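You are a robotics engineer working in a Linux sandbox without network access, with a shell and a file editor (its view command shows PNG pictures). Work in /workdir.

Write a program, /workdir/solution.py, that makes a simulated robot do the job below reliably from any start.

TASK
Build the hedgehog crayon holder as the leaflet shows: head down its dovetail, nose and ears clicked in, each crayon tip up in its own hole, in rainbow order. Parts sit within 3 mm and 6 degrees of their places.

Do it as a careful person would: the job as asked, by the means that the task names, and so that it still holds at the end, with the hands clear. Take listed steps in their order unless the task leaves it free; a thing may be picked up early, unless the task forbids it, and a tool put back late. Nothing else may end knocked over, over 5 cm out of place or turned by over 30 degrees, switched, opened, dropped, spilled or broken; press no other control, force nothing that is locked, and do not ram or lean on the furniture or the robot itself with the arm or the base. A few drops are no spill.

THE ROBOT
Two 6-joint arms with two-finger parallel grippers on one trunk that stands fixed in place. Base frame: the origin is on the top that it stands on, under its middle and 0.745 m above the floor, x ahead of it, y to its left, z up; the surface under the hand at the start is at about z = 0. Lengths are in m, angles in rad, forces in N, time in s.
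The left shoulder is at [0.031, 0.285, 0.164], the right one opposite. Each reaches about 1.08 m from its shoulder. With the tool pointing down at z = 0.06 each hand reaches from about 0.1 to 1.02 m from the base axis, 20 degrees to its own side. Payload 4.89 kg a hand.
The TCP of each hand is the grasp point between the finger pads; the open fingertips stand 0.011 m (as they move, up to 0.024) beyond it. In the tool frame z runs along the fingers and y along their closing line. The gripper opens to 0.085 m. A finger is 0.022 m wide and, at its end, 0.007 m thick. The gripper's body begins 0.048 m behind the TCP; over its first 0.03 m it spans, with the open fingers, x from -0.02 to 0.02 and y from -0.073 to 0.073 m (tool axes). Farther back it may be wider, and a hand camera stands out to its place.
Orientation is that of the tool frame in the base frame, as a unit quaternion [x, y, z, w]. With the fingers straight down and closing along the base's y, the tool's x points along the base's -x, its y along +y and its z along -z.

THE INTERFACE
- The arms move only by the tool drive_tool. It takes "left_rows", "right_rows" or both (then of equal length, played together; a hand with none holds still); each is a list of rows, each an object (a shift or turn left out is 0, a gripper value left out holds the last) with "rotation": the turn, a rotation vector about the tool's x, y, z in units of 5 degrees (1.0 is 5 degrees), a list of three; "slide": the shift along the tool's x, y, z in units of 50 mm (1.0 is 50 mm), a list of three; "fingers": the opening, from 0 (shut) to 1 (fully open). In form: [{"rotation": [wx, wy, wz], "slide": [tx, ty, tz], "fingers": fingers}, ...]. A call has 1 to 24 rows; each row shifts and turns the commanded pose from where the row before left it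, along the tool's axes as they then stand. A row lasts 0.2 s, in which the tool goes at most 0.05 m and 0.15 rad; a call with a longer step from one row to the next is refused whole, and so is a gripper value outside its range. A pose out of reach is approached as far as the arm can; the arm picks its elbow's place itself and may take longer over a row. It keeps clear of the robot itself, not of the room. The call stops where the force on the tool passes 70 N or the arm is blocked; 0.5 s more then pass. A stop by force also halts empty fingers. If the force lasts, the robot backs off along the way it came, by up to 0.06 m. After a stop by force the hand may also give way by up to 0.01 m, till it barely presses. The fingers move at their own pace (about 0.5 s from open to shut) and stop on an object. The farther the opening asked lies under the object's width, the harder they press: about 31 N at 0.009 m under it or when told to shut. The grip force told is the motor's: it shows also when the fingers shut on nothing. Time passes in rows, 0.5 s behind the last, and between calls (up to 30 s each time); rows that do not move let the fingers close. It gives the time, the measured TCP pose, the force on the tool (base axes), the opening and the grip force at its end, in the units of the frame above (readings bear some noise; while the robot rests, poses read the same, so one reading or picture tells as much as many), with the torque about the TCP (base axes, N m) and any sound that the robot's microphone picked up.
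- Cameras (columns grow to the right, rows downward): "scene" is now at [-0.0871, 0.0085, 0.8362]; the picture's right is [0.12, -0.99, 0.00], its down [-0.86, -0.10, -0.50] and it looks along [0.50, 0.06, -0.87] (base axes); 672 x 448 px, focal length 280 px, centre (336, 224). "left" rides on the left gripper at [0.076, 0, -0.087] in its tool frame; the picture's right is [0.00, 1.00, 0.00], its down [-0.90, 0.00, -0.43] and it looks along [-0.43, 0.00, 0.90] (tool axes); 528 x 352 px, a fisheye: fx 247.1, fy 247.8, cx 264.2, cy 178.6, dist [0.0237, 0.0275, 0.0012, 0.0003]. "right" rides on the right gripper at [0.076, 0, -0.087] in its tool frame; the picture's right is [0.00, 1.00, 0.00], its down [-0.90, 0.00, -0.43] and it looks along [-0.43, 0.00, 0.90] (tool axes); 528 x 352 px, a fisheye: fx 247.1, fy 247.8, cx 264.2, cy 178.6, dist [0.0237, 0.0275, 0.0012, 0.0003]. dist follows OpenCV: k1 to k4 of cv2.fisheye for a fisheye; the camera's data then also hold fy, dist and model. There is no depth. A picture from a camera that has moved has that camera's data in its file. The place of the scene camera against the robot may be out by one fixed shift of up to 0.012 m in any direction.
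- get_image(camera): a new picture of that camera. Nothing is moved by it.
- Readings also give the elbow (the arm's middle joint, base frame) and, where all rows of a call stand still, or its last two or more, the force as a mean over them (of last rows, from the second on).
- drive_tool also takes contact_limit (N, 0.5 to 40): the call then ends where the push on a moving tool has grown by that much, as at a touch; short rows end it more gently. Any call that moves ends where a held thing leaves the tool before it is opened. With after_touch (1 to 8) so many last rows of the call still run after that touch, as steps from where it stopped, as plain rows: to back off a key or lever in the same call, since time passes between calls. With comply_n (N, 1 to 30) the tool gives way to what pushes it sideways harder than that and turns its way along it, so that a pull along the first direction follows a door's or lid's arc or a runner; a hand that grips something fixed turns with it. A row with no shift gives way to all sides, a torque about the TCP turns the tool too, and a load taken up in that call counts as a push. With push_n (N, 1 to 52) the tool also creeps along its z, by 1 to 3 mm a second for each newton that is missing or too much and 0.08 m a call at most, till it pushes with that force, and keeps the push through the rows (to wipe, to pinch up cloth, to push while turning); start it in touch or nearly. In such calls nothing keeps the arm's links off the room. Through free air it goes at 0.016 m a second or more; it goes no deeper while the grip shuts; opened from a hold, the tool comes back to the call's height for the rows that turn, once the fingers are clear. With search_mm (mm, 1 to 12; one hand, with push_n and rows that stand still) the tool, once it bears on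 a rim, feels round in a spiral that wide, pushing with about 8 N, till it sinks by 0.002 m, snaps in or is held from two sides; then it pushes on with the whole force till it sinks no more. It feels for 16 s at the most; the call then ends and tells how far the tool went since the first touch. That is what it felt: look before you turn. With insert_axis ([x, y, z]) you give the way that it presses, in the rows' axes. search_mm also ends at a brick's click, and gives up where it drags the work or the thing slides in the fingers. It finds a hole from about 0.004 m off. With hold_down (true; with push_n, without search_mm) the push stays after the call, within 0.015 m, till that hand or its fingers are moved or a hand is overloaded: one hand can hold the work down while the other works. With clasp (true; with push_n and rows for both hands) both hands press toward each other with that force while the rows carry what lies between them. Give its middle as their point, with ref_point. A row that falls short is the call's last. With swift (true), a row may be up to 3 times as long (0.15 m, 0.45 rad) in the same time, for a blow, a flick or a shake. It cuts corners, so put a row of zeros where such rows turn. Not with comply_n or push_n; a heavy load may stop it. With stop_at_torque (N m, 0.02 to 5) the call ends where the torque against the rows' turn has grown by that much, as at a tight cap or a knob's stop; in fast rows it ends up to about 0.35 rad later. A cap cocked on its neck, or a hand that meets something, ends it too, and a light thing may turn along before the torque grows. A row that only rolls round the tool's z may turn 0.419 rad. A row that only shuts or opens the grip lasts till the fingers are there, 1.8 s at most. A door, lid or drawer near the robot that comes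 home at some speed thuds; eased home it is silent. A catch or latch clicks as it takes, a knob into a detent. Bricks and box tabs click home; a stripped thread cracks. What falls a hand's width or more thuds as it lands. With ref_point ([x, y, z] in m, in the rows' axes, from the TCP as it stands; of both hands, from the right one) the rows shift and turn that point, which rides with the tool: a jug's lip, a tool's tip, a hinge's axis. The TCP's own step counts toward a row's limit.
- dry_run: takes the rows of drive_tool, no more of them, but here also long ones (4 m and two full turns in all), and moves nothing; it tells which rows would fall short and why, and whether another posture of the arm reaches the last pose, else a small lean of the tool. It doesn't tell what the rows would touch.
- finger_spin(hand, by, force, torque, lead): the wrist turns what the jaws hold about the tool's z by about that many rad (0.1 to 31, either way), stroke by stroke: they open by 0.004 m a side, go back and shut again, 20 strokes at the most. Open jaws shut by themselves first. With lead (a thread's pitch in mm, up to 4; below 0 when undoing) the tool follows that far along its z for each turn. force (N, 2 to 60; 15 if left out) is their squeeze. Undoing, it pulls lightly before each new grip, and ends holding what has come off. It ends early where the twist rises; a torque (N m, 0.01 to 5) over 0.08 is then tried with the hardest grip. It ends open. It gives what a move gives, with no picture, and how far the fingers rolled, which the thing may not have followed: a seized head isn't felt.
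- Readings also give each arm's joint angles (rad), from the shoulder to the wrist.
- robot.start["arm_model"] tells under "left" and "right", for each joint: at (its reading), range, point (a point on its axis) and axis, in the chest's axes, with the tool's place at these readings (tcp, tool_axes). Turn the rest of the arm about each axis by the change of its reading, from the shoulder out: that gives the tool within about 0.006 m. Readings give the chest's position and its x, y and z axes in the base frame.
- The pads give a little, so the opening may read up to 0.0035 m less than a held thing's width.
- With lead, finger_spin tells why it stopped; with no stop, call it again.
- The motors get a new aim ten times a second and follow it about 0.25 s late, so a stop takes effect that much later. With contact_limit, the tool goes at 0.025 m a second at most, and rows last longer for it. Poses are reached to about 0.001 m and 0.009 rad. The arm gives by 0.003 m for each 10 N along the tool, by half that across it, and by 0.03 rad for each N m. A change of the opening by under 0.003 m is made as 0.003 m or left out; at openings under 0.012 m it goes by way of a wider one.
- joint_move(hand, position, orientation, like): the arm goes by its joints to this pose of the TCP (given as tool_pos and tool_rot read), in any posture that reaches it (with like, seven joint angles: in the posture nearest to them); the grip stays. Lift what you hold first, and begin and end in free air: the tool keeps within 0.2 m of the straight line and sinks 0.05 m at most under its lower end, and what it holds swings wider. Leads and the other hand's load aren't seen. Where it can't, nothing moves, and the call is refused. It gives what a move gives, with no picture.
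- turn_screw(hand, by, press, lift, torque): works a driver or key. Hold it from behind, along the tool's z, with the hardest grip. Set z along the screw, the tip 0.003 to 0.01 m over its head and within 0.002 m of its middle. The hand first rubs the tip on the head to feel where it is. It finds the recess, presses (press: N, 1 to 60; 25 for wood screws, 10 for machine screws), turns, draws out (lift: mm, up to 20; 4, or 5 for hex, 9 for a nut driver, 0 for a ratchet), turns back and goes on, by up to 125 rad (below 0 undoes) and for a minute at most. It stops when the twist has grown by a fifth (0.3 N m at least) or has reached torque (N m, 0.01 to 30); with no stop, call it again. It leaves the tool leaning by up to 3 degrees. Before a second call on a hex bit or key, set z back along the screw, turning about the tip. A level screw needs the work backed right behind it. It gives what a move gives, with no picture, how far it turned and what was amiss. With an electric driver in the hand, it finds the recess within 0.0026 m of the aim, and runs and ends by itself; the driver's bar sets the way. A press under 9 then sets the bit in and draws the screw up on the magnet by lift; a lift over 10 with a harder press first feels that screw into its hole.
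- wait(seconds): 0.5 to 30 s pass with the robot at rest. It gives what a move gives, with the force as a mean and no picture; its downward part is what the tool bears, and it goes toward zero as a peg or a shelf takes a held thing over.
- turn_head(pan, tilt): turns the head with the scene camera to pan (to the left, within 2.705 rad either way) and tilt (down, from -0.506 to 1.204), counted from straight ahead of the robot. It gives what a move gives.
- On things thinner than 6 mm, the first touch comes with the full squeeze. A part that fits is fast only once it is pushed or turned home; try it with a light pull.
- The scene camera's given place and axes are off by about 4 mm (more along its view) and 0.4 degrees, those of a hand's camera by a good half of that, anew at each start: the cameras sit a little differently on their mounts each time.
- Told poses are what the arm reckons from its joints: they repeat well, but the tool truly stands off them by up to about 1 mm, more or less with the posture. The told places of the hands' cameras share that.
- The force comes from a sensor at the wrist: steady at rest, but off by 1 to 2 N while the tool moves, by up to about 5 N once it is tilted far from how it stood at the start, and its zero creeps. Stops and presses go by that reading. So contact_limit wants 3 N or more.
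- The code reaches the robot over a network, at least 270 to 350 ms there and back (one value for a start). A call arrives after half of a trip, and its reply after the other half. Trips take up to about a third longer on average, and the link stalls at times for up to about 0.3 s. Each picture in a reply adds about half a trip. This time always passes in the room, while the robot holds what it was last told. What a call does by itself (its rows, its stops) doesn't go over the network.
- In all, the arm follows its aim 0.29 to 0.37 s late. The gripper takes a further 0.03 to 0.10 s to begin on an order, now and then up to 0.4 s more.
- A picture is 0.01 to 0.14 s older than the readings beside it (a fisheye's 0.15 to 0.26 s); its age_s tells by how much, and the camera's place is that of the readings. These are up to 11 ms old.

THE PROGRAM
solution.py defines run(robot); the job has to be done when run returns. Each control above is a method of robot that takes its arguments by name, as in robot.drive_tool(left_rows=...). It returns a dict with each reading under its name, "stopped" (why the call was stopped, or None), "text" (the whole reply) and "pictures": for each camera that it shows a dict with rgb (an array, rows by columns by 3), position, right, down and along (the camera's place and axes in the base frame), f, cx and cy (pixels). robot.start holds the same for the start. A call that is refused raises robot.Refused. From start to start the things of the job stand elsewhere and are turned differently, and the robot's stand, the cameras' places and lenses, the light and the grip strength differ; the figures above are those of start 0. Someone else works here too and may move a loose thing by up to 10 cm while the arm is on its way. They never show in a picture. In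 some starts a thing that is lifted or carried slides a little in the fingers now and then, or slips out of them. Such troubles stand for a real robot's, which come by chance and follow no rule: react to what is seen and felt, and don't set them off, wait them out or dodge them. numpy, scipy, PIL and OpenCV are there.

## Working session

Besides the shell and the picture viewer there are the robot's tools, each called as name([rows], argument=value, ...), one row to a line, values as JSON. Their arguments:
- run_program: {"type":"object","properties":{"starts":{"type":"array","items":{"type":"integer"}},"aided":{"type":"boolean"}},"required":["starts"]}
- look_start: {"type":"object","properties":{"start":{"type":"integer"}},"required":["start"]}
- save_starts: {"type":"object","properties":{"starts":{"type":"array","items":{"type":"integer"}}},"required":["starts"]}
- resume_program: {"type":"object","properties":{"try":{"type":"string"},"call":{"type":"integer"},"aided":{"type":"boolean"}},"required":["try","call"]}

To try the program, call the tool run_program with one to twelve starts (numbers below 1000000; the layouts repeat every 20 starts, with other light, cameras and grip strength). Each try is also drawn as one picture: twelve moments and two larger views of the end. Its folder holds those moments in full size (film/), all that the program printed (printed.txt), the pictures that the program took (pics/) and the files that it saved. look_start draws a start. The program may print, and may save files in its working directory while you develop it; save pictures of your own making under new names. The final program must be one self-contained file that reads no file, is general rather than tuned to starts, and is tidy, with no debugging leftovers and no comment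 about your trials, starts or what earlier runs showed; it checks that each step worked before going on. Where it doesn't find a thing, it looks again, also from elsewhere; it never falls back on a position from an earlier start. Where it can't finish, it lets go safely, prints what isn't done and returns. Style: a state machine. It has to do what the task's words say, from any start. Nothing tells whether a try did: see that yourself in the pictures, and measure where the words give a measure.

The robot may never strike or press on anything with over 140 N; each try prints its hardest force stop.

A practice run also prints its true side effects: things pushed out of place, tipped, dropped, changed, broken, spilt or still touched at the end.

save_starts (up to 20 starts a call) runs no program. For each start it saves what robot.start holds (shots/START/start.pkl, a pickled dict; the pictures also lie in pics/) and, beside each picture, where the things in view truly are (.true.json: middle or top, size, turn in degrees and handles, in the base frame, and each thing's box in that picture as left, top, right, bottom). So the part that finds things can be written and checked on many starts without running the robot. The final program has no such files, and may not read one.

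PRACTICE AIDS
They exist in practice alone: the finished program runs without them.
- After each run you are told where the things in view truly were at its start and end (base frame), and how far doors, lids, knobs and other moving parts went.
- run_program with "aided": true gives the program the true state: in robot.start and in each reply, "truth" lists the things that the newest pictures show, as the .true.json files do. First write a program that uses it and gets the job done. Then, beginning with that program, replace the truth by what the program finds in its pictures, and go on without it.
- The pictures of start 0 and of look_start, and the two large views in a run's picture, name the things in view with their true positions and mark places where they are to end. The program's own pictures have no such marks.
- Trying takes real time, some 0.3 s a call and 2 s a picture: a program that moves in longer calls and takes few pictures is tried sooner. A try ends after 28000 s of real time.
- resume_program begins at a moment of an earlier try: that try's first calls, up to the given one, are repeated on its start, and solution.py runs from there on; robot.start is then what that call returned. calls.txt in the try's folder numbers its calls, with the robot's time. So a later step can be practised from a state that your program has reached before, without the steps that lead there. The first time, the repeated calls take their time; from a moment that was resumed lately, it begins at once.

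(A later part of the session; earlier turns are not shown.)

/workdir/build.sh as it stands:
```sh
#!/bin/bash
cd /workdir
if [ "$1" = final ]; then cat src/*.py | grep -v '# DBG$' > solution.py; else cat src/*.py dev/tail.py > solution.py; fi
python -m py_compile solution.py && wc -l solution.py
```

```bash
cd /workdir && sed -n 346,700p src/50_job.py; cat dev/tail.py
```

```text
        """The least room that the hand has as it comes down and shuts."""
        least = np.inf
        for rise, width in [(0, hold.width)] + [(z, hold.opening) for z in np.linspace(0, self.HOVER, 5)]:
            spare, height = room.around_hand(shift(z=rise) @ tool, width)
            least = min(least, spare)
            if least < 0 or height < 0.8 * MM:
                return 0.0
        return least

    def inspect(self):
        """Measures a part that was only seen from afar, from two sides or three."""
        part = self.part
        self.use(self.by_nearness(part.middle)[0])
        middle = part.middle
        views = [self.look(middle, 0.15, [part], pitch=5)]
        if part is self.head and part.may_be_fitted() and self.match(part, views, LEVEL):
            part.leeway = LEVEL
            return self.choose
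        for _ in range(1 if part in self.pegs else 2):
            views.append(self.look(middle, 0.15, [part], pitch=35, apart=views))
        if part in self.pegs:
            self.find_pegs([part], views, middle, 0.02)
        elif part in self.crayons:
            self.find_crayon(part, views, middle, 0.06)
        else:
            self.find_toppled_head(views, middle, 0.06)
        if part.pose is None:
            self.blanks.append(middle)
            raise Trouble("it is not seen where it was expected")
        self.settle(part, views)
        return self.choose

    def settle(self, part, views):
        """Takes the part to lie flat, unless it leans on something and is seen to."""
        room, sights = self.room(part), self.sights(views, part.middle, part)
        score = fit(part, sights, LOOSE)
        if part is not self.head:
            part.pose = pointing(part.pose[:3, 2], part.pose[:3, 3])
        skin = carry(part.pose, part.shape.skin)
        propped = room.distance(skin) < 4 * MM
        floor = BOARD_TOP * (skin[:, 2].min() > BOARD_TOP / 2) if propped else room.floor(part.middle)
        flat = part.resting(np.r_[part.middle[:2], floor], part.pose, part.side_down())
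        flat_score, flat = best_fit(part.shape, [flat], sights, LEVEL)
        DBG('  settle %.2f %.2f' % (score, flat_score), propped, part.pose[2, :3].round(2), (part.middle / MM).round(1))  # DBG
        if propped and score > flat_score + 0.08:
            part.leeway = (1, 1, 1, 2, 2, 2)
        else:
            part.pose, part.leeway = flat, LEVEL
        DBG('  settled', part.name, thing=part, views=views)  # DBG

    def approach(self):
        """Looks again from just above the part, as it may have been moved."""
        part, before = self.part, self.part.pose
        self.confirm(part, [self.arm.picture()], part.leeway)
        if gap(before, part.pose) > 5 * MM:
            raise Trouble("it has been moved")
        return self.take

    def take(self):
        arm, part, hold = self.arm, self.part, self.hold
        self.origin, self.misses = part.pose @ turn(z=self.spin), 0
        tool = self.origin @ hold.pose
        if arm.feel(shift(z=self.HOVER) @ tool, shift(z=3 * MM) @ tool, 4 * MM, 6):
            raise Trouble("the fingers met something on the way down")
        arm.move(tool)
        arm.set_opening(0)
        DBG('  width %.1f' % (arm.width / MM), 'err', ((inverse(tool) @ arm.pose)[:3, 3] / MM).round(2))  # DBG
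        if not hold.width - 4 * MM < arm.width < (hold.width + 4 * MM if self.fitting else hold.opening - 2 * MM):
            raise Trouble("the fingers did not close on it as planned")
        error = inverse(arm.pose) @ tool
        arm.load, part.sunk, part.placed = part, -1.0, False
        arm.grasp = shift(error[0, 3], 0, error[2, 3]) @ turn(y=rotation_vector(error)[1]) @ inverse(hold.pose)
        way_up = self.origin[:3, 2] if self.origin[2, 2] > 0.8 else UP
        arm.move(shift(*0.03 * way_up) @ arm.aim)
        return self.line_up if self.fitting else self.set_aside

    def let_go(self, way_out):
        arm = self.arm
        arm.load = None
        arm.set_opening(arm.width + 7 * MM)
        arm.move(shift(*way_out) @ arm.aim)

    def set_down(self, tool):
        """Lowers the load until it touches, with the hand at about this pose, and lets go."""
        arm, near = self.arm, shift(z=5 * MM) @ tool
        if not arm.feel(frame(tool[:3, :3], np.r_[tool[:2, 3], arm.aim[2, 3]]), near, 2.5 * MM, 4):
            arm.feel(near, shift(z=-1 * MM) @ tool, 1 * MM, 4)
        self.let_go(UP * 0.045)

    def free_places(self, part):
        """Places on the board with room for the part, the roomy and near ones first."""
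        room = Room(self.things(part) + [Thing("place", HEAD, self.head.goal)], None)
        size = np.linalg.norm(part.shape.skin - part.shape.middle, axis=1).max()
        wanted = (part.middle + part.goal[:3, 3]) / 2 if part is self.due else part.middle
        costs = {}
        for x, y in itertools.product(np.linspace(-0.083, 0.11, 8), np.linspace(-0.32, 0.32, 23)):
            place = carry(self.racks.pose, (x, y, 0))
            spare = room.distance([place + 0.01 * UP]) - size
            if spare > 0.012 and (part is self.due or np.linalg.norm(place - self.due.middle) > self.NEIGHBOURHOOD):
                costs[tuple(place)] = np.linalg.norm(place - wanted) + 8 * max(0.045 - spare, 0)
        return sorted(costs, key=costs.get)

    def set_aside(self):
        """Lays the part down on a free spot from which it can be taken for fitting, or be turned further."""
        arm, part, room = self.arm, self.part, self.room()
        opening, places = arm.width + 7 * MM, self.free_places(part)
        attitudes = [self.body.pose @ turn(z=yaw) for yaw in Part.spins]
        for first, last in (lay for lay in part.lays if part.can_lay(lay[0], arm.grasp, opening)):
            handy = last == part.rests[0]
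            next_holds = part.fitting_holds if handy else list(dict.fromkeys(sum(part.turning_holds(last), [])))
            spots = ((part.resting(*spot, first) @ inverse(arm.grasp), part.resting(*spot, last))
                     for spot in itertools.product(places, attitudes))
            for tool, rest in itertools.islice((spot for spot in spots if arm.fits(spot[0], room)), 300):
                if (room.around_hand(tool, opening)[0] > 8 * MM
                        and any(self.choices(part, rest, next_holds, handy and part is self.due))
                        and arm.travel(shift(z=0.03) @ tool, room, then=[tool])):
                    DBG('  lay', np.round(first, 2), last, rest[:3, 3].round(3))  # DBG
                    self.set_down(tool)
                    part.pose, part.leeway = rest, None
                    self.due.tries += 1
                    return self.choose
        raise Trouble("there is no free spot to lay it down")

    # -- states: fitting a part

    def way_in(self, part, arm, grasp, width, spins):
        """A spin about the seat's axis that the hand has room for, and how far above the seat it must stop."""
        room = self.room(part)
        for stop, spin in itertools.product(np.arange(0, part.caught - 1.9 * MM, 1 * MM), spins):
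            tools = (part.goal @ turn(z=spin) @ shift(z=z) @ inverse(grasp)
                     for z in (stop, part.entry, part.entry + part.standoff))
            if all(min(room.around_hand(tool, width) + room.around_hand(tool, width + 7 * MM)) > 0.5 * MM
                   and arm.fits(tool, room) for tool in tools):
                return spin, stop
        return None

    def check_hold(self, view):
        """Measures where the part sits in the fingers by now."""
        arm, part = self.arm, self.part
        before = arm.grasp  # DBG
        if self.match(part, [view], part.slack):
            arm.grasp = inverse(view.tool) @ part.pose
        DBG('  in hand', ((inverse(before) @ arm.grasp)[:3, 3] / MM).round(2), (rotation_vector(inverse(before) @ arm.grasp) / DEG).round(1))  # DBG

    def holding_at(self, seat, offset, height):
        return seat @ shift(*offset, height) @ inverse(self.arm.grasp)

    def line_up(self):
        """Measures the host and the part in the hand afresh and brings the one over the other."""
        arm, part, host = self.arm, self.part, self.part.host
        way = self.way_in(part, arm, arm.grasp, self.hold.width, part.spins)
        if not way:
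            raise Trouble("the hand has no room at the part's place")
        self.seat_spin = way[0]

        def over_seat():
            return self.holding_at(part.goal @ turn(z=self.seat_spin), part.lead_in, part.entry + part.standoff)

        in_sight = part.spot and arm.grasp[2, 2] < -0.95
        if not in_sight:
            top = carry(host.pose, np.mean([spot[0] for spot in host.spots], axis=0))
            yaw = heading(over_seat()[:3, 1]) - math.pi / 2
            self.confirm(host, [self.look(top, 0.16, [host], yaw, round(part.bearing / DEG))], LEVEL)
        self.go(over_seat())
        view = arm.picture()
        self.check_hold(view)
        if in_sight:
            self.confirm(host, [view], LEVEL)
        return self.insert

    def height_over(self, seat):
        return (inverse(seat) @ self.part.pose)[2, 3]

    def wriggle(self, seat, offset):
        """Rubs the load round under a light push, so that a chamfer can draw it in; tells whether it sank."""
        arm, height, radius = self.arm, self.height_over(seat), self.part.wriggle
        circle = [self.holding_at(seat, offset + radius * level(share * 3 * math.pi)[:2],
                                  height - (1.2 + 1.3 * share) * MM) for share in np.linspace(0, 1, 13)]
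        arm.drive(arm.rows(circle + [self.holding_at(seat, offset, height - 2.8 * MM)]))
        DBG('  wriggle %.1f %.1f' % (height / MM, self.height_over(seat) / MM))  # DBG
        return self.height_over(seat) < height - 1.7 * MM

    def feel_in(self, seat, entry, stop=0.0):
        """Lowers the load into a seat, trying places round about while it lands on the rim.

        Returns the height at which it came to rest, or None if it is back above the rim.
        """
        arm, part, above, way_up = self.arm, self.part, entry + 3 * MM, []
        for offset in part.offsets:
            start, mouth, end = (self.holding_at(seat, offset, height)
                                 for height in (above, max(entry - 5 * MM, stop), stop or -7 * MM))
            arm.glide(arm.rows(way_up + [start], 3 * MM))
            touched = arm.feel(start, mouth, 0.8 * MM, 5.5)
            if not touched or part.wriggle and self.wriggle(seat, offset):
                touched = arm.feel(arm.aim, end, 1.4 * MM, 7)
            height = self.height_over(seat)
            DBG('  probe', (np.array(offset) / MM).round(1), touched, ((inverse(seat) @ part.pose)[:3, 3] / MM).round(2), 'stop', stop)  # DBG
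            if height < part.caught and (touched or stop):
                return height
            above = max(above, height + 3 * MM)
            way_up = [self.holding_at(seat, offset, above)]
            if not touched:
                break
        arm.glide(arm.rows(way_up, 3 * MM))
        return None

    def insert(self):
        arm, part = self.arm, self.part
        way = self.way_in(part, arm, arm.grasp, self.hold.width, [self.seat_spin])
        if not way:
            self.due.tries += 1
            return self.line_up
        seat, stop = part.goal @ turn(z=self.seat_spin), way[1]
        over, near = (self.holding_at(seat, part.lead_in, part.entry + z) for z in (part.standoff, 3 * MM))
        arm.snapped, part.placed, part.pressed = False, True, False
        height = None if arm.feel(over, near, 3 * MM, 4) else self.feel_in(seat, part.entry, stop)
        if height is None:
            arm.move(over)
            self.due.tries += 1
            self.misses += 1
            if self.misses % 2:
                return self.line_up
            raise Trouble("it does not go in")
        self.let_go(seat[:3, 2] * part.way_out)
        part.pose = part.goal
        return self.press if part.clicks or part is self.head and height > 2 * MM else self.verify

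    def press(self):
        """Pushes the part home with the shut fingertips."""
        arm, part, room = self.arm, self.part, self.room(self.part)
        part.pose = part.goal

        def fingers_at(height):
            return part.goal @ shift(*part.top) @ shift(z=height + fingertip(0)) @ turn(z=spin) @ HAND_DOWN

        for spin in Part.spins:
            if (min(room.around_hand(fingers_at(0), 0)) > 1 * MM and arm.fits(fingers_at(0), room)
                    and arm.travel(fingers_at(0.03), self.room(), 0)):
                break
        else:
            raise Trouble("the hand has no room to press it")
        if not arm.feel(fingers_at(0.03), fingers_at(part.caught + 2 * MM), 3 * MM, 5):
            arm.feel(arm.aim, fingers_at(-4 * MM), 1.5 * MM, 5)
        for force in (20, 40) if part.clicks else (12,):
            firm = arm.feel(arm.aim, fingers_at(-force * 0.5 * MM), force / 16 * MM, force)
            height = (inverse(arm.pose) @ fingers_at(0))[2, 3]
            DBG('  press', force, firm, arm.snapped, ((inverse(fingers_at(0)) @ arm.pose)[:3, 3] / MM).round(1), arm.read('ft_force'))  # DBG
            if arm.snapped:
                break
        arm.move(fingers_at(0.03))
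        part.pressed = arm.snapped or abs(height) < 2 * MM
        if not part.pressed:
            raise Trouble("it does not go home under a push")
        return self.verify

    def height_in_seat(self, part, views):
        """How far above its seat the part is seen, or None if it is not seen in its place."""
        part.pose, part.sunk = part.goal, part.seated_to
        seen = self.match(part, views, part.play)
        error = inverse(part.goal) @ part.pose
        DBG('  seat', (error[:3, 3] / MM).round(1), (rotation_vector(error) / DEG).round(1))  # DBG
        sideways = np.hypot(*carry(error, (0, 0, max(part.seated_to, 0)))[:2])
        if seen and sideways < 3 * MM and angle(error[:3, 2], UP) < 6 * DEG:
            return error[2, 3]
        part.pose = part.goal
        return None

    def verify(self):
        """Looks whether the part sits in its place, also from the sides if need be."""
        part, views = self.part, [self.arm.picture()]
        for _ in range(3):
            self.match(part.host, views[-2:], LEVEL)
            height = self.height_in_seat(part, views[-2:])
            if height is not None and (height < 2 * MM or part.pressed):
                return self.accept
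            if len(views) < 3:
                views.append(self.look(part.middle, 0.15, [part], pitch=-15, apart=views))
        if height is None:
            raise Trouble("it does not sit in its place")
        return self.press

    def accept(self):
        part = self.part
        part.home = True
        if part is not self.head:
            part.pose = part.goal
        part.host.spots = [spot for spot in part.host.spots if spot is not part.spot]
        return self.choose

    # -- states: trouble and the end

    def recover(self):
        arm = self.arm
        if arm.load:
            return self.put_back
        if arm.width < 0.06:
            self.let_go(UP * 0.03)
        return self.survey

    def put_back(self):
        """Returns the part to where it was taken from, so that it can be grasped anew."""
        arm, part, origin = self.arm, self.part, self.origin
        tool = origin @ inverse(arm.grasp)
        self.go(shift(z=0.03) @ tool)
        if part in self.crayons and origin[2, 2] > 0.99 and self.feel_in(origin, RACK_DEPTH) is not None:
            self.let_go(UP * self.HOVER)
        else:
            self.set_down(tool)
        part.pose, part.placed = origin, False
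        return self.survey

    def review(self):
        """Looks the finished hedgehog over from both sides."""
        self.use(self.by_nearness(self.body.middle)[0])
        middle, snout = carry(self.body.pose, (-0.04, 0, 0.06)), heading(self.body.pose[:3, 0])
        views = [self.look(middle, 0.22, self.parts + [self.body], snout + side * 100 * DEG, -15) for side in (1, -1)]
        self.match(self.body, views, LEVEL)
        for part in self.parts:
            height = self.height_in_seat(part, views)
            if not part.reviewed and (height is None or height > 2.5 * MM):
                part.home, part.reviewed = False, True
                self.due = self.part = part
                return self.verify
        return None

    def withdraw(self):
        """Puts down whatever is still held and takes the hand clear."""
        arm = self.arm
        if arm.load:
            self.set_down(shift(z=-carry(arm.load.pose, arm.load.shape.skin)[:, 2].min()) @ arm.aim)
        self.park()


def run(robot):
    Job(robot).run()


# ======== development logging
import pickle, traceback, time as _time
np.set_printoptions(suppress=True, linewidth=200)
_OUT = []
def _mid(t): return carry(t.pose, (t.shape.skin.min(axis=0) + t.shape.skin.max(axis=0)) / 2)
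def _truth_of(thing, truth):
    key = {'left ear': ' ear', 'right ear': ' ear'}.get(thing.name, thing.name)
    c = [t for t in truth or [] if key in t['name']]
    return min(c, key=lambda t: np.linalg.norm(t['centre'] - thing.middle)) if c else None
def DBG(*a, thing=None, views=None):
    a = list(a)
    if thing is not None:
        a.append((_mid(thing) / MM).round(1)); a.append('yaw %.1f' % (heading(thing.pose[:3, 0 if thing.shape.spots else 2]) / DEG))
        t = _truth_of(thing, _LOG.log[-1]['truth'])
        if t: a += ['err', ((_mid(thing) - t['centre']) / MM).round(1), 'T', t['yaw'], t['tilt']]
        _LOG.fits.append((len(_LOG.log) - 1, thing.name, thing.pose.copy(), [getattr(v, 'index', None) for v in views]))
    _OUT.append(' '.join(str(x) for x in a))
_SNAPS = []; _RESUME = None
def SNAP(j, state):
    N = lambda t: t and t.name
    _OUT[-1] += ' #%d' % _LOG.n
    _SNAPS.append(pickle.dumps(dict(call=_LOG.n, state=state.__name__, arm=j.arm.name, due=j.due.name, part=j.part.name,
        hold=j.hold and vars(j.hold), job={k: v for k, v in vars(j).items() if k in ('spin', 'seat_spin', 'origin', 'fitting', 'misses')},
        arms=[dict({k: getattr(a, k) for k in ('aim', 'mount', 'calibrated', 'grasp', 'snapped')}, load=N(a.load)) for a in j.arms],
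        things={t.name: {k: v for k, v in vars(t).items() if k in ('pose', 'sunk', 'leeway', 'placed', 'pressed', 'home', 'reviewed', 'tries')} for t in (j.racks, j.leaflet, j.body, *j.parts)})))
def RESUME(j):
    if not _RESUME: return None
    s = pickle.loads(_RESUME); T = {t.name: t for t in (j.racks, j.leaflet, j.body, *j.parts)}
    for n, d in s['things'].items(): vars(T[n]).update(d)
    for p in j.parts:
        if p.home: p.host.spots = [x for x in p.host.spots if x is not p.spot]
    for a, d in zip(j.arms, s['arms']):
        vars(a).update(d); a.load = T.get(d['load'])
        if a.name == s['arm']: j.arm = a
    j.due, j.part = T[s['due']], T[s['part']]; vars(j).update(s['job'])
    if s['hold']: j.hold = Hold(np.eye(4), (0, 0, 0), 0); vars(j.hold).update(s['hold'])
    _LOG.n = s['call']; _LOG.log.append(dict(truth=None))
    return getattr(j, s['state'])
class Log:
    def __init__(s, robot): s.r = robot; s.Refused = robot.Refused; s.start = robot.start; s.log = []; s.fits = []; s.state = robot.start; s.n = 0
    def drive_tool(s, **k):
        s.state = r = s.r.drive_tool(**k); s.n += 1
        for l in r['text'].split('\n'):
            if not l.startswith(('time', 'left_', 'right_', 'chest', 'head pan', 'left joints', 'right joints')) and not l.endswith(': touch'): _OUT.append('   >> %d %s' % (s.n, l[:150]))
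        return r
    def dry_run(s, **k):
        s.n += 1; r = s.r.dry_run(**k)
        if 'every row' not in r['text']: _OUT.append('   >> dry ' + r['text'][:120])
        return r
    def wait(s, **k):
        s.n += 1; return s.r.wait(**k)
    def get_image(s, camera):
        r = s.r.get_image(camera=camera); s.n += 1
        s.log.append(dict(tag=None, hand=camera, pic=r['pictures'][camera], truth=r.get('truth'), state={k: v for k, v in s.state.items() if k not in ('pictures', 'truth', 'text')}))
        _OUT.append('   pic %d (call %d)' % (len(s.log) - 1, s.n)); return r
_picture = Arm.picture
def _pic(self):
    v = _picture(self); v.index = len(_LOG.log) - 1; _LOG.log[-1].update(mount=self.mount.copy(), things=[(t.name, t.pose.copy()) for t in _JOB.things()], grasp=self.grasp if self.load else None); return v
Arm.picture = _pic
_print = print
def print(*a):
    _OUT.append('!! ' + ' '.join(map(str, a)))
    if a[0].startswith(('The hedgehog', 'Not done')): _print(a[0][:40], sum(l.startswith('!!') for l in _OUT) - 1, 'troubles')
def run(robot):
    global _LOG, _JOB
    if _RESUME: robot.start.setdefault('arm_model', START['arm_model']); robot.start.setdefault('chest position', [0, 0, 0.164])
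    _LOG = Log(robot); t0 = _time.process_time()
    try:
        _JOB = Job(_LOG); _JOB.run()
    except BaseException:
        _OUT.append(traceback.format_exc()); _print(traceback.format_exc()[-600:])
    finally:
        _OUT.append('cpu %.0f calls %d' % (_time.process_time() - t0, _LOG.n))
        open('dbg.txt', 'w').write('\n'.join(_OUT) + '\n'); pickle.dump(_LOG.log, open('log.pkl', 'wb')); pickle.dump(_SNAPS, open('snaps.pkl', 'wb')); pickle.dump(_LOG.fits, open('fits.pkl', 'wb'))
```

```bash
cd /workdir && ./build.sh && cat dev/m_pinch.py && cat dev/sim.py && cat dev/s.py && cat dev/d.sh && nproc && (time python dev/sim.py "range(20)" | sed 's/piR puR blR teR grR yeR orR reR/C/; s/ASIDE:/a:/g' | cut -c1-200)
```

```text
1783 solution.py

# ---- test mode: oblique pinches
import random
_rng = random.Random()
def _choose(self):
    if getattr(self, 'trial', None) and self.trial[-1] == 'inspecting':
        self.trial[-1] = 'go'; return self.plan
    self.count = getattr(self, 'count', 0) + 1; self.due = self.head; self.due.tries = 0
    if self.count > 16: return None
    if self.count == 1: _rng.seed(float(self.body.pose[0, 3]))
    self.part = _rng.choice([p for p in self.pegs if p.pose is not None and abs(p.middle[2] - .016) < .003]); self.part.leeway = None
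    b = _rng.choice([90, 90, 90, 60, -60, 30, -30, 75]); off = _rng.choice([0, 6, -6]); k = _rng.choice([0, 0, 1, 2, 3, 4, 5]); slow = _rng.choice([0, 1])
    self.part.moving_holds = pinches([b], 2.5 if abs(b) > 40 else 3, (off,), 33 if abs(b) > 40 else 26)[2 * k:2 * k + 2]
    self.trial = [b, off, k, slow, 'inspecting']; DBG('TRIAL', *self.trial[:4], self.part.name)
    return self.inspect
Job.choose = _choose
Job.NEIGHBOURHOOD = 0.0
Job.TRIES = 5
def _set_opening(self, width):
    if width == 0 and _JOB.trial[3]:
        self.drive([{'fingers': w / FULL_OPENING} for w in np.arange(self.width - 3 * MM, 12 * MM, -3 * MM) for _ in (0, 1)])
    self.drive([{"fingers": width / FULL_OPENING}])
Arm.set_opening = _set_opening
_survey = Job.survey
def _survey2(self):
    if not hasattr(self, 'trial'): return _survey(self)
    self.trial[-1] = 'failed'
    self.look(self.part.middle * (1, 1, 0) + 0.1 * UP, 0.2, [self.part])
    t = _truth_of(self.part, _LOG.log[-1]['truth'])
    self.part.pose = shift(*t['centre']) @ turn(y=math.pi / 2) @ shift(z=-.005) if t else None
    return self.choose
Job.survey = _survey2
# kinematic offline run of the state machine: no pictures, no errors; tests the planning only
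import sys, json, pickle, glob, time
LOG = []
DBG = lambda *a, **k: LOG.append(' '.join(map(str, a)))
SNAP = lambda *a: None
RESUME = lambda j: None
for f in sorted(glob.glob('/workdir/src/*.py')): exec(compile(open(f).read(), f, 'exec'))
np.set_printoptions(suppress=True, linewidth=170, precision=3)
_print = print
def print(*a): LOG.append('!! ' + ' '.join(map(str, a)))

def layout(s):
    T = {}
    for c in ('scene', 'left', 'right'):
        for t in json.load(open(f'/workdir/shots/{s}/pics/000_{c}.true.json'))['things']: T[(t['name'], tuple(t['centre']))] = t
    T = list(T.values()); get = lambda k: [t for t in T if k in t['name']]
    c = np.array(get('pink')[0]['centre']); o = {}
    o['board'] = shift(c[0] - .065, c[1] + .156, .009)
    o['body'] = shift(o['board'][0, 3] + .02, o['board'][1, 3] - .029, .009) @ turn(z=90 * DEG) @ shift(.0705)
    h = get('head')[0]; o['head'] = shift(*h['centre'][:2], .009) @ turn(z=(h['yaw'] + 180) * DEG) @ shift(-.028)
    l = get('leaflet')[0]; o['leaflet'] = shift(*l['centre'][:2], 0) @ turn(z=(l['yaw'] + 90) * DEG) @ shift(-.0965)
    for n, t in zip(('nose', 'right ear', 'left ear'), get('nose') + get(' ear')):
        o[n] = pointing(level((t['yaw'] + 180 * (n == 'nose') - 91 * (t['centre'][2] < .009)) * DEG) * math.sin(t['tilt'] * DEG) + UP * math.cos(t['tilt'] * DEG), np.array(t['centre']) + (0, 0, .0002)) @ shift(z=-.0025)
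    for n in ('left ear', 'right ear'):
        if abs(o[n][2, 2]) > .3: o[n] = pointing(unit([-.534, .51, -.674]), (.537, .081, .014))
    for t in get('crayon'):
        n = [k for k in CRAYON_HUES if t['name'].startswith(k)]
        if n: o[n[0]] = shift(*t['centre'][:2], .009) @ turn(z=-math.pi / 2)
    return o
PEGFLIP = 0
class Fake:
    Refused = KeyError
    def __init__(s, n): s.start = pickle.load(open(f'/workdir/shots/{n}/start.pkl', 'rb'))
class V:
    def __init__(s, tool): s.tool = tool; s.eye = carry(tool, CAMERA); s.camera = None
def _drive(self, rows, **o):
    self.reply = dict(self.reply); n = self.name
    self.reply[n + '_tool_pos'] = self.aim[:3, 3].copy(); self.reply[n + '_tool_rot'] = Rotation.from_matrix(self.aim[:3, :3]).as_quat()
    for r in rows:
        if 'fingers' in r: self.reply[n + '_width'] = r['fingers'] * FULL_OPENING
    JOB.clock += 0.2 * len(rows) + 0.9; self.reply['time'] = JOB.clock
    if self.load: self.load.pose = self.pose @ self.grasp
    return False
Arm.drive = _drive
Arm.reaches = lambda self, poses: True
Arm.picture = lambda self: V(self.pose)
def _open(self, w):
    self.drive([{'fingers': (w or JOB.hold.width) / FULL_OPENING}])
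Arm.set_opening = _open
_feel = Arm.feel
def feel(self, a, b, step, force):
    if force >= 12: self.snapped = True; return True
    return _feel(self, a, b, step, force)
Arm.feel = feel
class Sim(Job):
    clock = 0
    def match(self, thing, views, leeway, **o): return True
    def read_overview(self):
        for t in (self.racks, self.leaflet, self.body, *self.parts):
            if t.pose is None: t.pose = self.truth[t.name]
        for p in self.parts:
            if not p.home:
                p.leeway = None
                if p in self.crayons and p.pose[2, 2] > .99: p.leeway, p.sunk = (3, 3, 0, .1, .1, 0), RACK_DEPTH
    def find_pegs(self, *a): pass
    def find_crayon(self, *a): pass
    def find_toppled_head(self, *a): pass
    def settle(self, part, views): part.leeway = LEVEL
    def feel_in(self, seat, entry, stop=0.0):
        self.arm.move(self.holding_at(seat, (0, 0), stop)); return stop
    def strokes(self, part):
        for b, run in Job.strokes(self, part):
            self.run_ = run; yield b, run
    def nudge(self):
        r = Job.nudge(self); self.part.pose = shift(*(self.run_ - .008 * unit(self.run_))) @ self.part.pose; print('N%d' % (np.linalg.norm(self.run_) / MM)); return r
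def simulate(truth, n=0):
    global JOB
    LOG.clear(); JOB = Sim(Fake(n)); JOB.truth = truth; t = time.process_time(); JOB.run()
    ev = []
    for l in LOG:
        w = l.split()
        if l.startswith('!!'): ev.append('<' + l[3:].replace('The hedgehog is built.', 'OK') + '>')
        elif w[0] == '--' and w[1] in ('set_aside', 'put_back', 'line_up'): ev.append({'line_up': '', 'set_aside': 'ASIDE:', 'put_back': 'BACK:'}[w[1]] + ''.join(x[:2] for x in w[2:-2]) + w[-2][0].upper())
    return '%4d %3d ' % (JOB.clock, time.process_time() - t) + ' '.join(ev)
def scatter(seed):
    """a layout with its loose parts moved by up to 10 cm"""
    rng = np.random.default_rng(seed); o = layout(seed % 20)
    shapes = dict(board=RACKS, leaflet=LEAFLET, body=BODY, head=HEAD, nose=PEG); shapes.update({'left ear': PEG, 'right ear': PEG}); shapes.update({k: CRAYON for k in CRAYON_HUES})
    for n in ('head', 'nose', 'left ear', 'right ear'):
        room = Room([Thing(k, shapes[k], p) for k, p in o.items() if k != n], o['board'])
        for _ in range(100):
            c = carry(o[n], shapes[n].middle) + level(rng.uniform(0, 7)) * rng.uniform(0, .1); yaw = rng.uniform(0, 7)
            c[2] = room.floor(c)
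            p = Part.resting(Thing('', shapes[n]), c, turn(z=yaw), BOTTOM if n == 'head' else FLANK)
            sk = carry(p, shapes[n].skin)
            if room.distance(sk) > .008 and np.ptp(room.floor(sk)) == 0 and (n != 'head' or c[2] > 0): o[n] = p; break
    return o
def one(s):
    return '%3d ' % s + simulate(layout(s) if s < 20 else scatter(s), s % 20)
if __name__ == '__main__':
    from multiprocessing import Pool
    S = eval('list(%s)' % sys.argv[1])
    with Pool(2) as p:
        for l in p.imap(one, S): _print(l[:400], flush=True)
# compact per-part summary of a run
import sys, glob, re
for d in sorted(glob.glob('/workdir/runs/%s*' % sys.argv[1])):
    print('==', d.split('/')[-1]); line = ''; t = 0
    for l in open(d + '/dbg.txt'):
        l = l.rstrip(); w = l.split()
        if l.startswith('--'):
            s = w[1]; t = w[-1]
            if s == 'accept': print(' ', ' '.join(w[2:]), '|' + line); line = ''
            elif s in ('set_aside', 'survey', 'put_back', 'review', 'calibrate'): line += ' ' + s.upper()
            elif s in ('verify', 'line_up', 'inspect'): line += ' ' + s[0]
        elif l.startswith('  probe'):
            v = re.findall(r'\[([^\]]*)\]', l); line += ' p(%s)' % ','.join('%.1f' % float(x) for x in v[1].split())
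        elif l.startswith('  in hand'):
            v = re.findall(r'\[([^\]]*)\]', l); a = [float(x) for x in v[0].split()]; r = [float(x) for x in v[1].split()]
            if max(map(abs, a)) > 1.5 or max(map(abs, r)) > 1: line += ' hand%s%s' % (a, r)
        elif l.startswith('  wriggle'): line += ' w%s>%s' % (w[1], w[2])
        elif l.startswith('  press'): line += ' P' + w[1] + ('s' if w[3] == 'True' else '')
        elif l.startswith('  match') and float(re.search(r' (\d\.\d\d) ', l).group(1)) < 0.5 and 'board' not in l: line += ' {%s}' % re.search(r'match (.*? \d\.\d\d)', l).group(1)
        elif l.startswith('!!'): line += ' <%s@%s>' % (l[3:90], t)
        elif l.startswith('   >>') and not re.search('as was asked|heard: snap', l): line += ' [%s]' % l[6:90]
        elif l.startswith(('cpu', 'Trace', '  File')) or 'Error' in l: line += ' ' + l[:120]
    print(' ', line)
#!/bin/bash
grep -v -E "^   pic|knob|as was asked|^-- (choose|plan)" /workdir/runs/$1*/dbg.txt | cut -c1-${2:-120}
2
  0  566  10 heL noL a:leeaL leeaL a:rieaL rieaL C <OK>
  1  569  10 a:leeaL heL noL leeaL a:rieaL rieaL C <OK>
  2  600  11 a:rieaL heL a:noL noL a:leeaL leeaL rieaL C <OK>
  3  646  11 a:rieaR heR a:noL noL leeaL rieaL C <OK>
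  4  583  11 a:leeaL heL noL leeaL a:rieaL rieaL C <OK>
  5  581  10 heL a:noL noL leeaL a:rieaL rieaL C <OK>
  6  602  11 a:rieaL heL a:noL noL a:leeaL leeaL rieaL C <OK>
  7  582  11 heL noL a:leeaL leeaL a:rieaL rieaL C <OK>
  8  570  10 heL noL a:leeaL leeaL rieaL C <OK>
  9  529   8 heL noL a:leeaL leeaL rieaL C <OK>
 10  533   9 heL noL a:leeaL leeaL rieaL C <OK>
 11  620  15 a:noL a:rieaL heL noL a:leeaL leeaL rieaL C <OK>
 12  577  11 heL noL a:leeaL leeaL a:rieaL rieaL C <OK>
 13  605  10 heL a:noL noL a:leeaR leeaL rieaL C <OK>
 14  581   9 heR a:noL noL leeaL rieaL C <OK>
 15  571  10 a:rieaL heL noL a:leeaL leeaL rieaL C <OK>
 16  615  11 a:leeaL heL a:noL noL leeaL a:rieaL rieaL C <OK>
 17  558   9 heL noL a:leeaL leeaL rieaL C <OK>
 18  673  12 heL a:noL noL a:leeaR leeaL a:rieaR rieaL C <OK>
 19  568  19 heL a:noL noL leeaL a:rieaL rieaL C <OK>
real	2m0.945s
user	3m45.692s
sys	0m2.021s
```

```bash
cd /workdir && ./build.sh && ls runs | tail -12
```

```text
1783 solution.py
026_start36
026_start37
026_start38
027_start0
027_start1
027_start14
027_start8
027_start9
028_start0
028_start1
028_start14
028_start8
```

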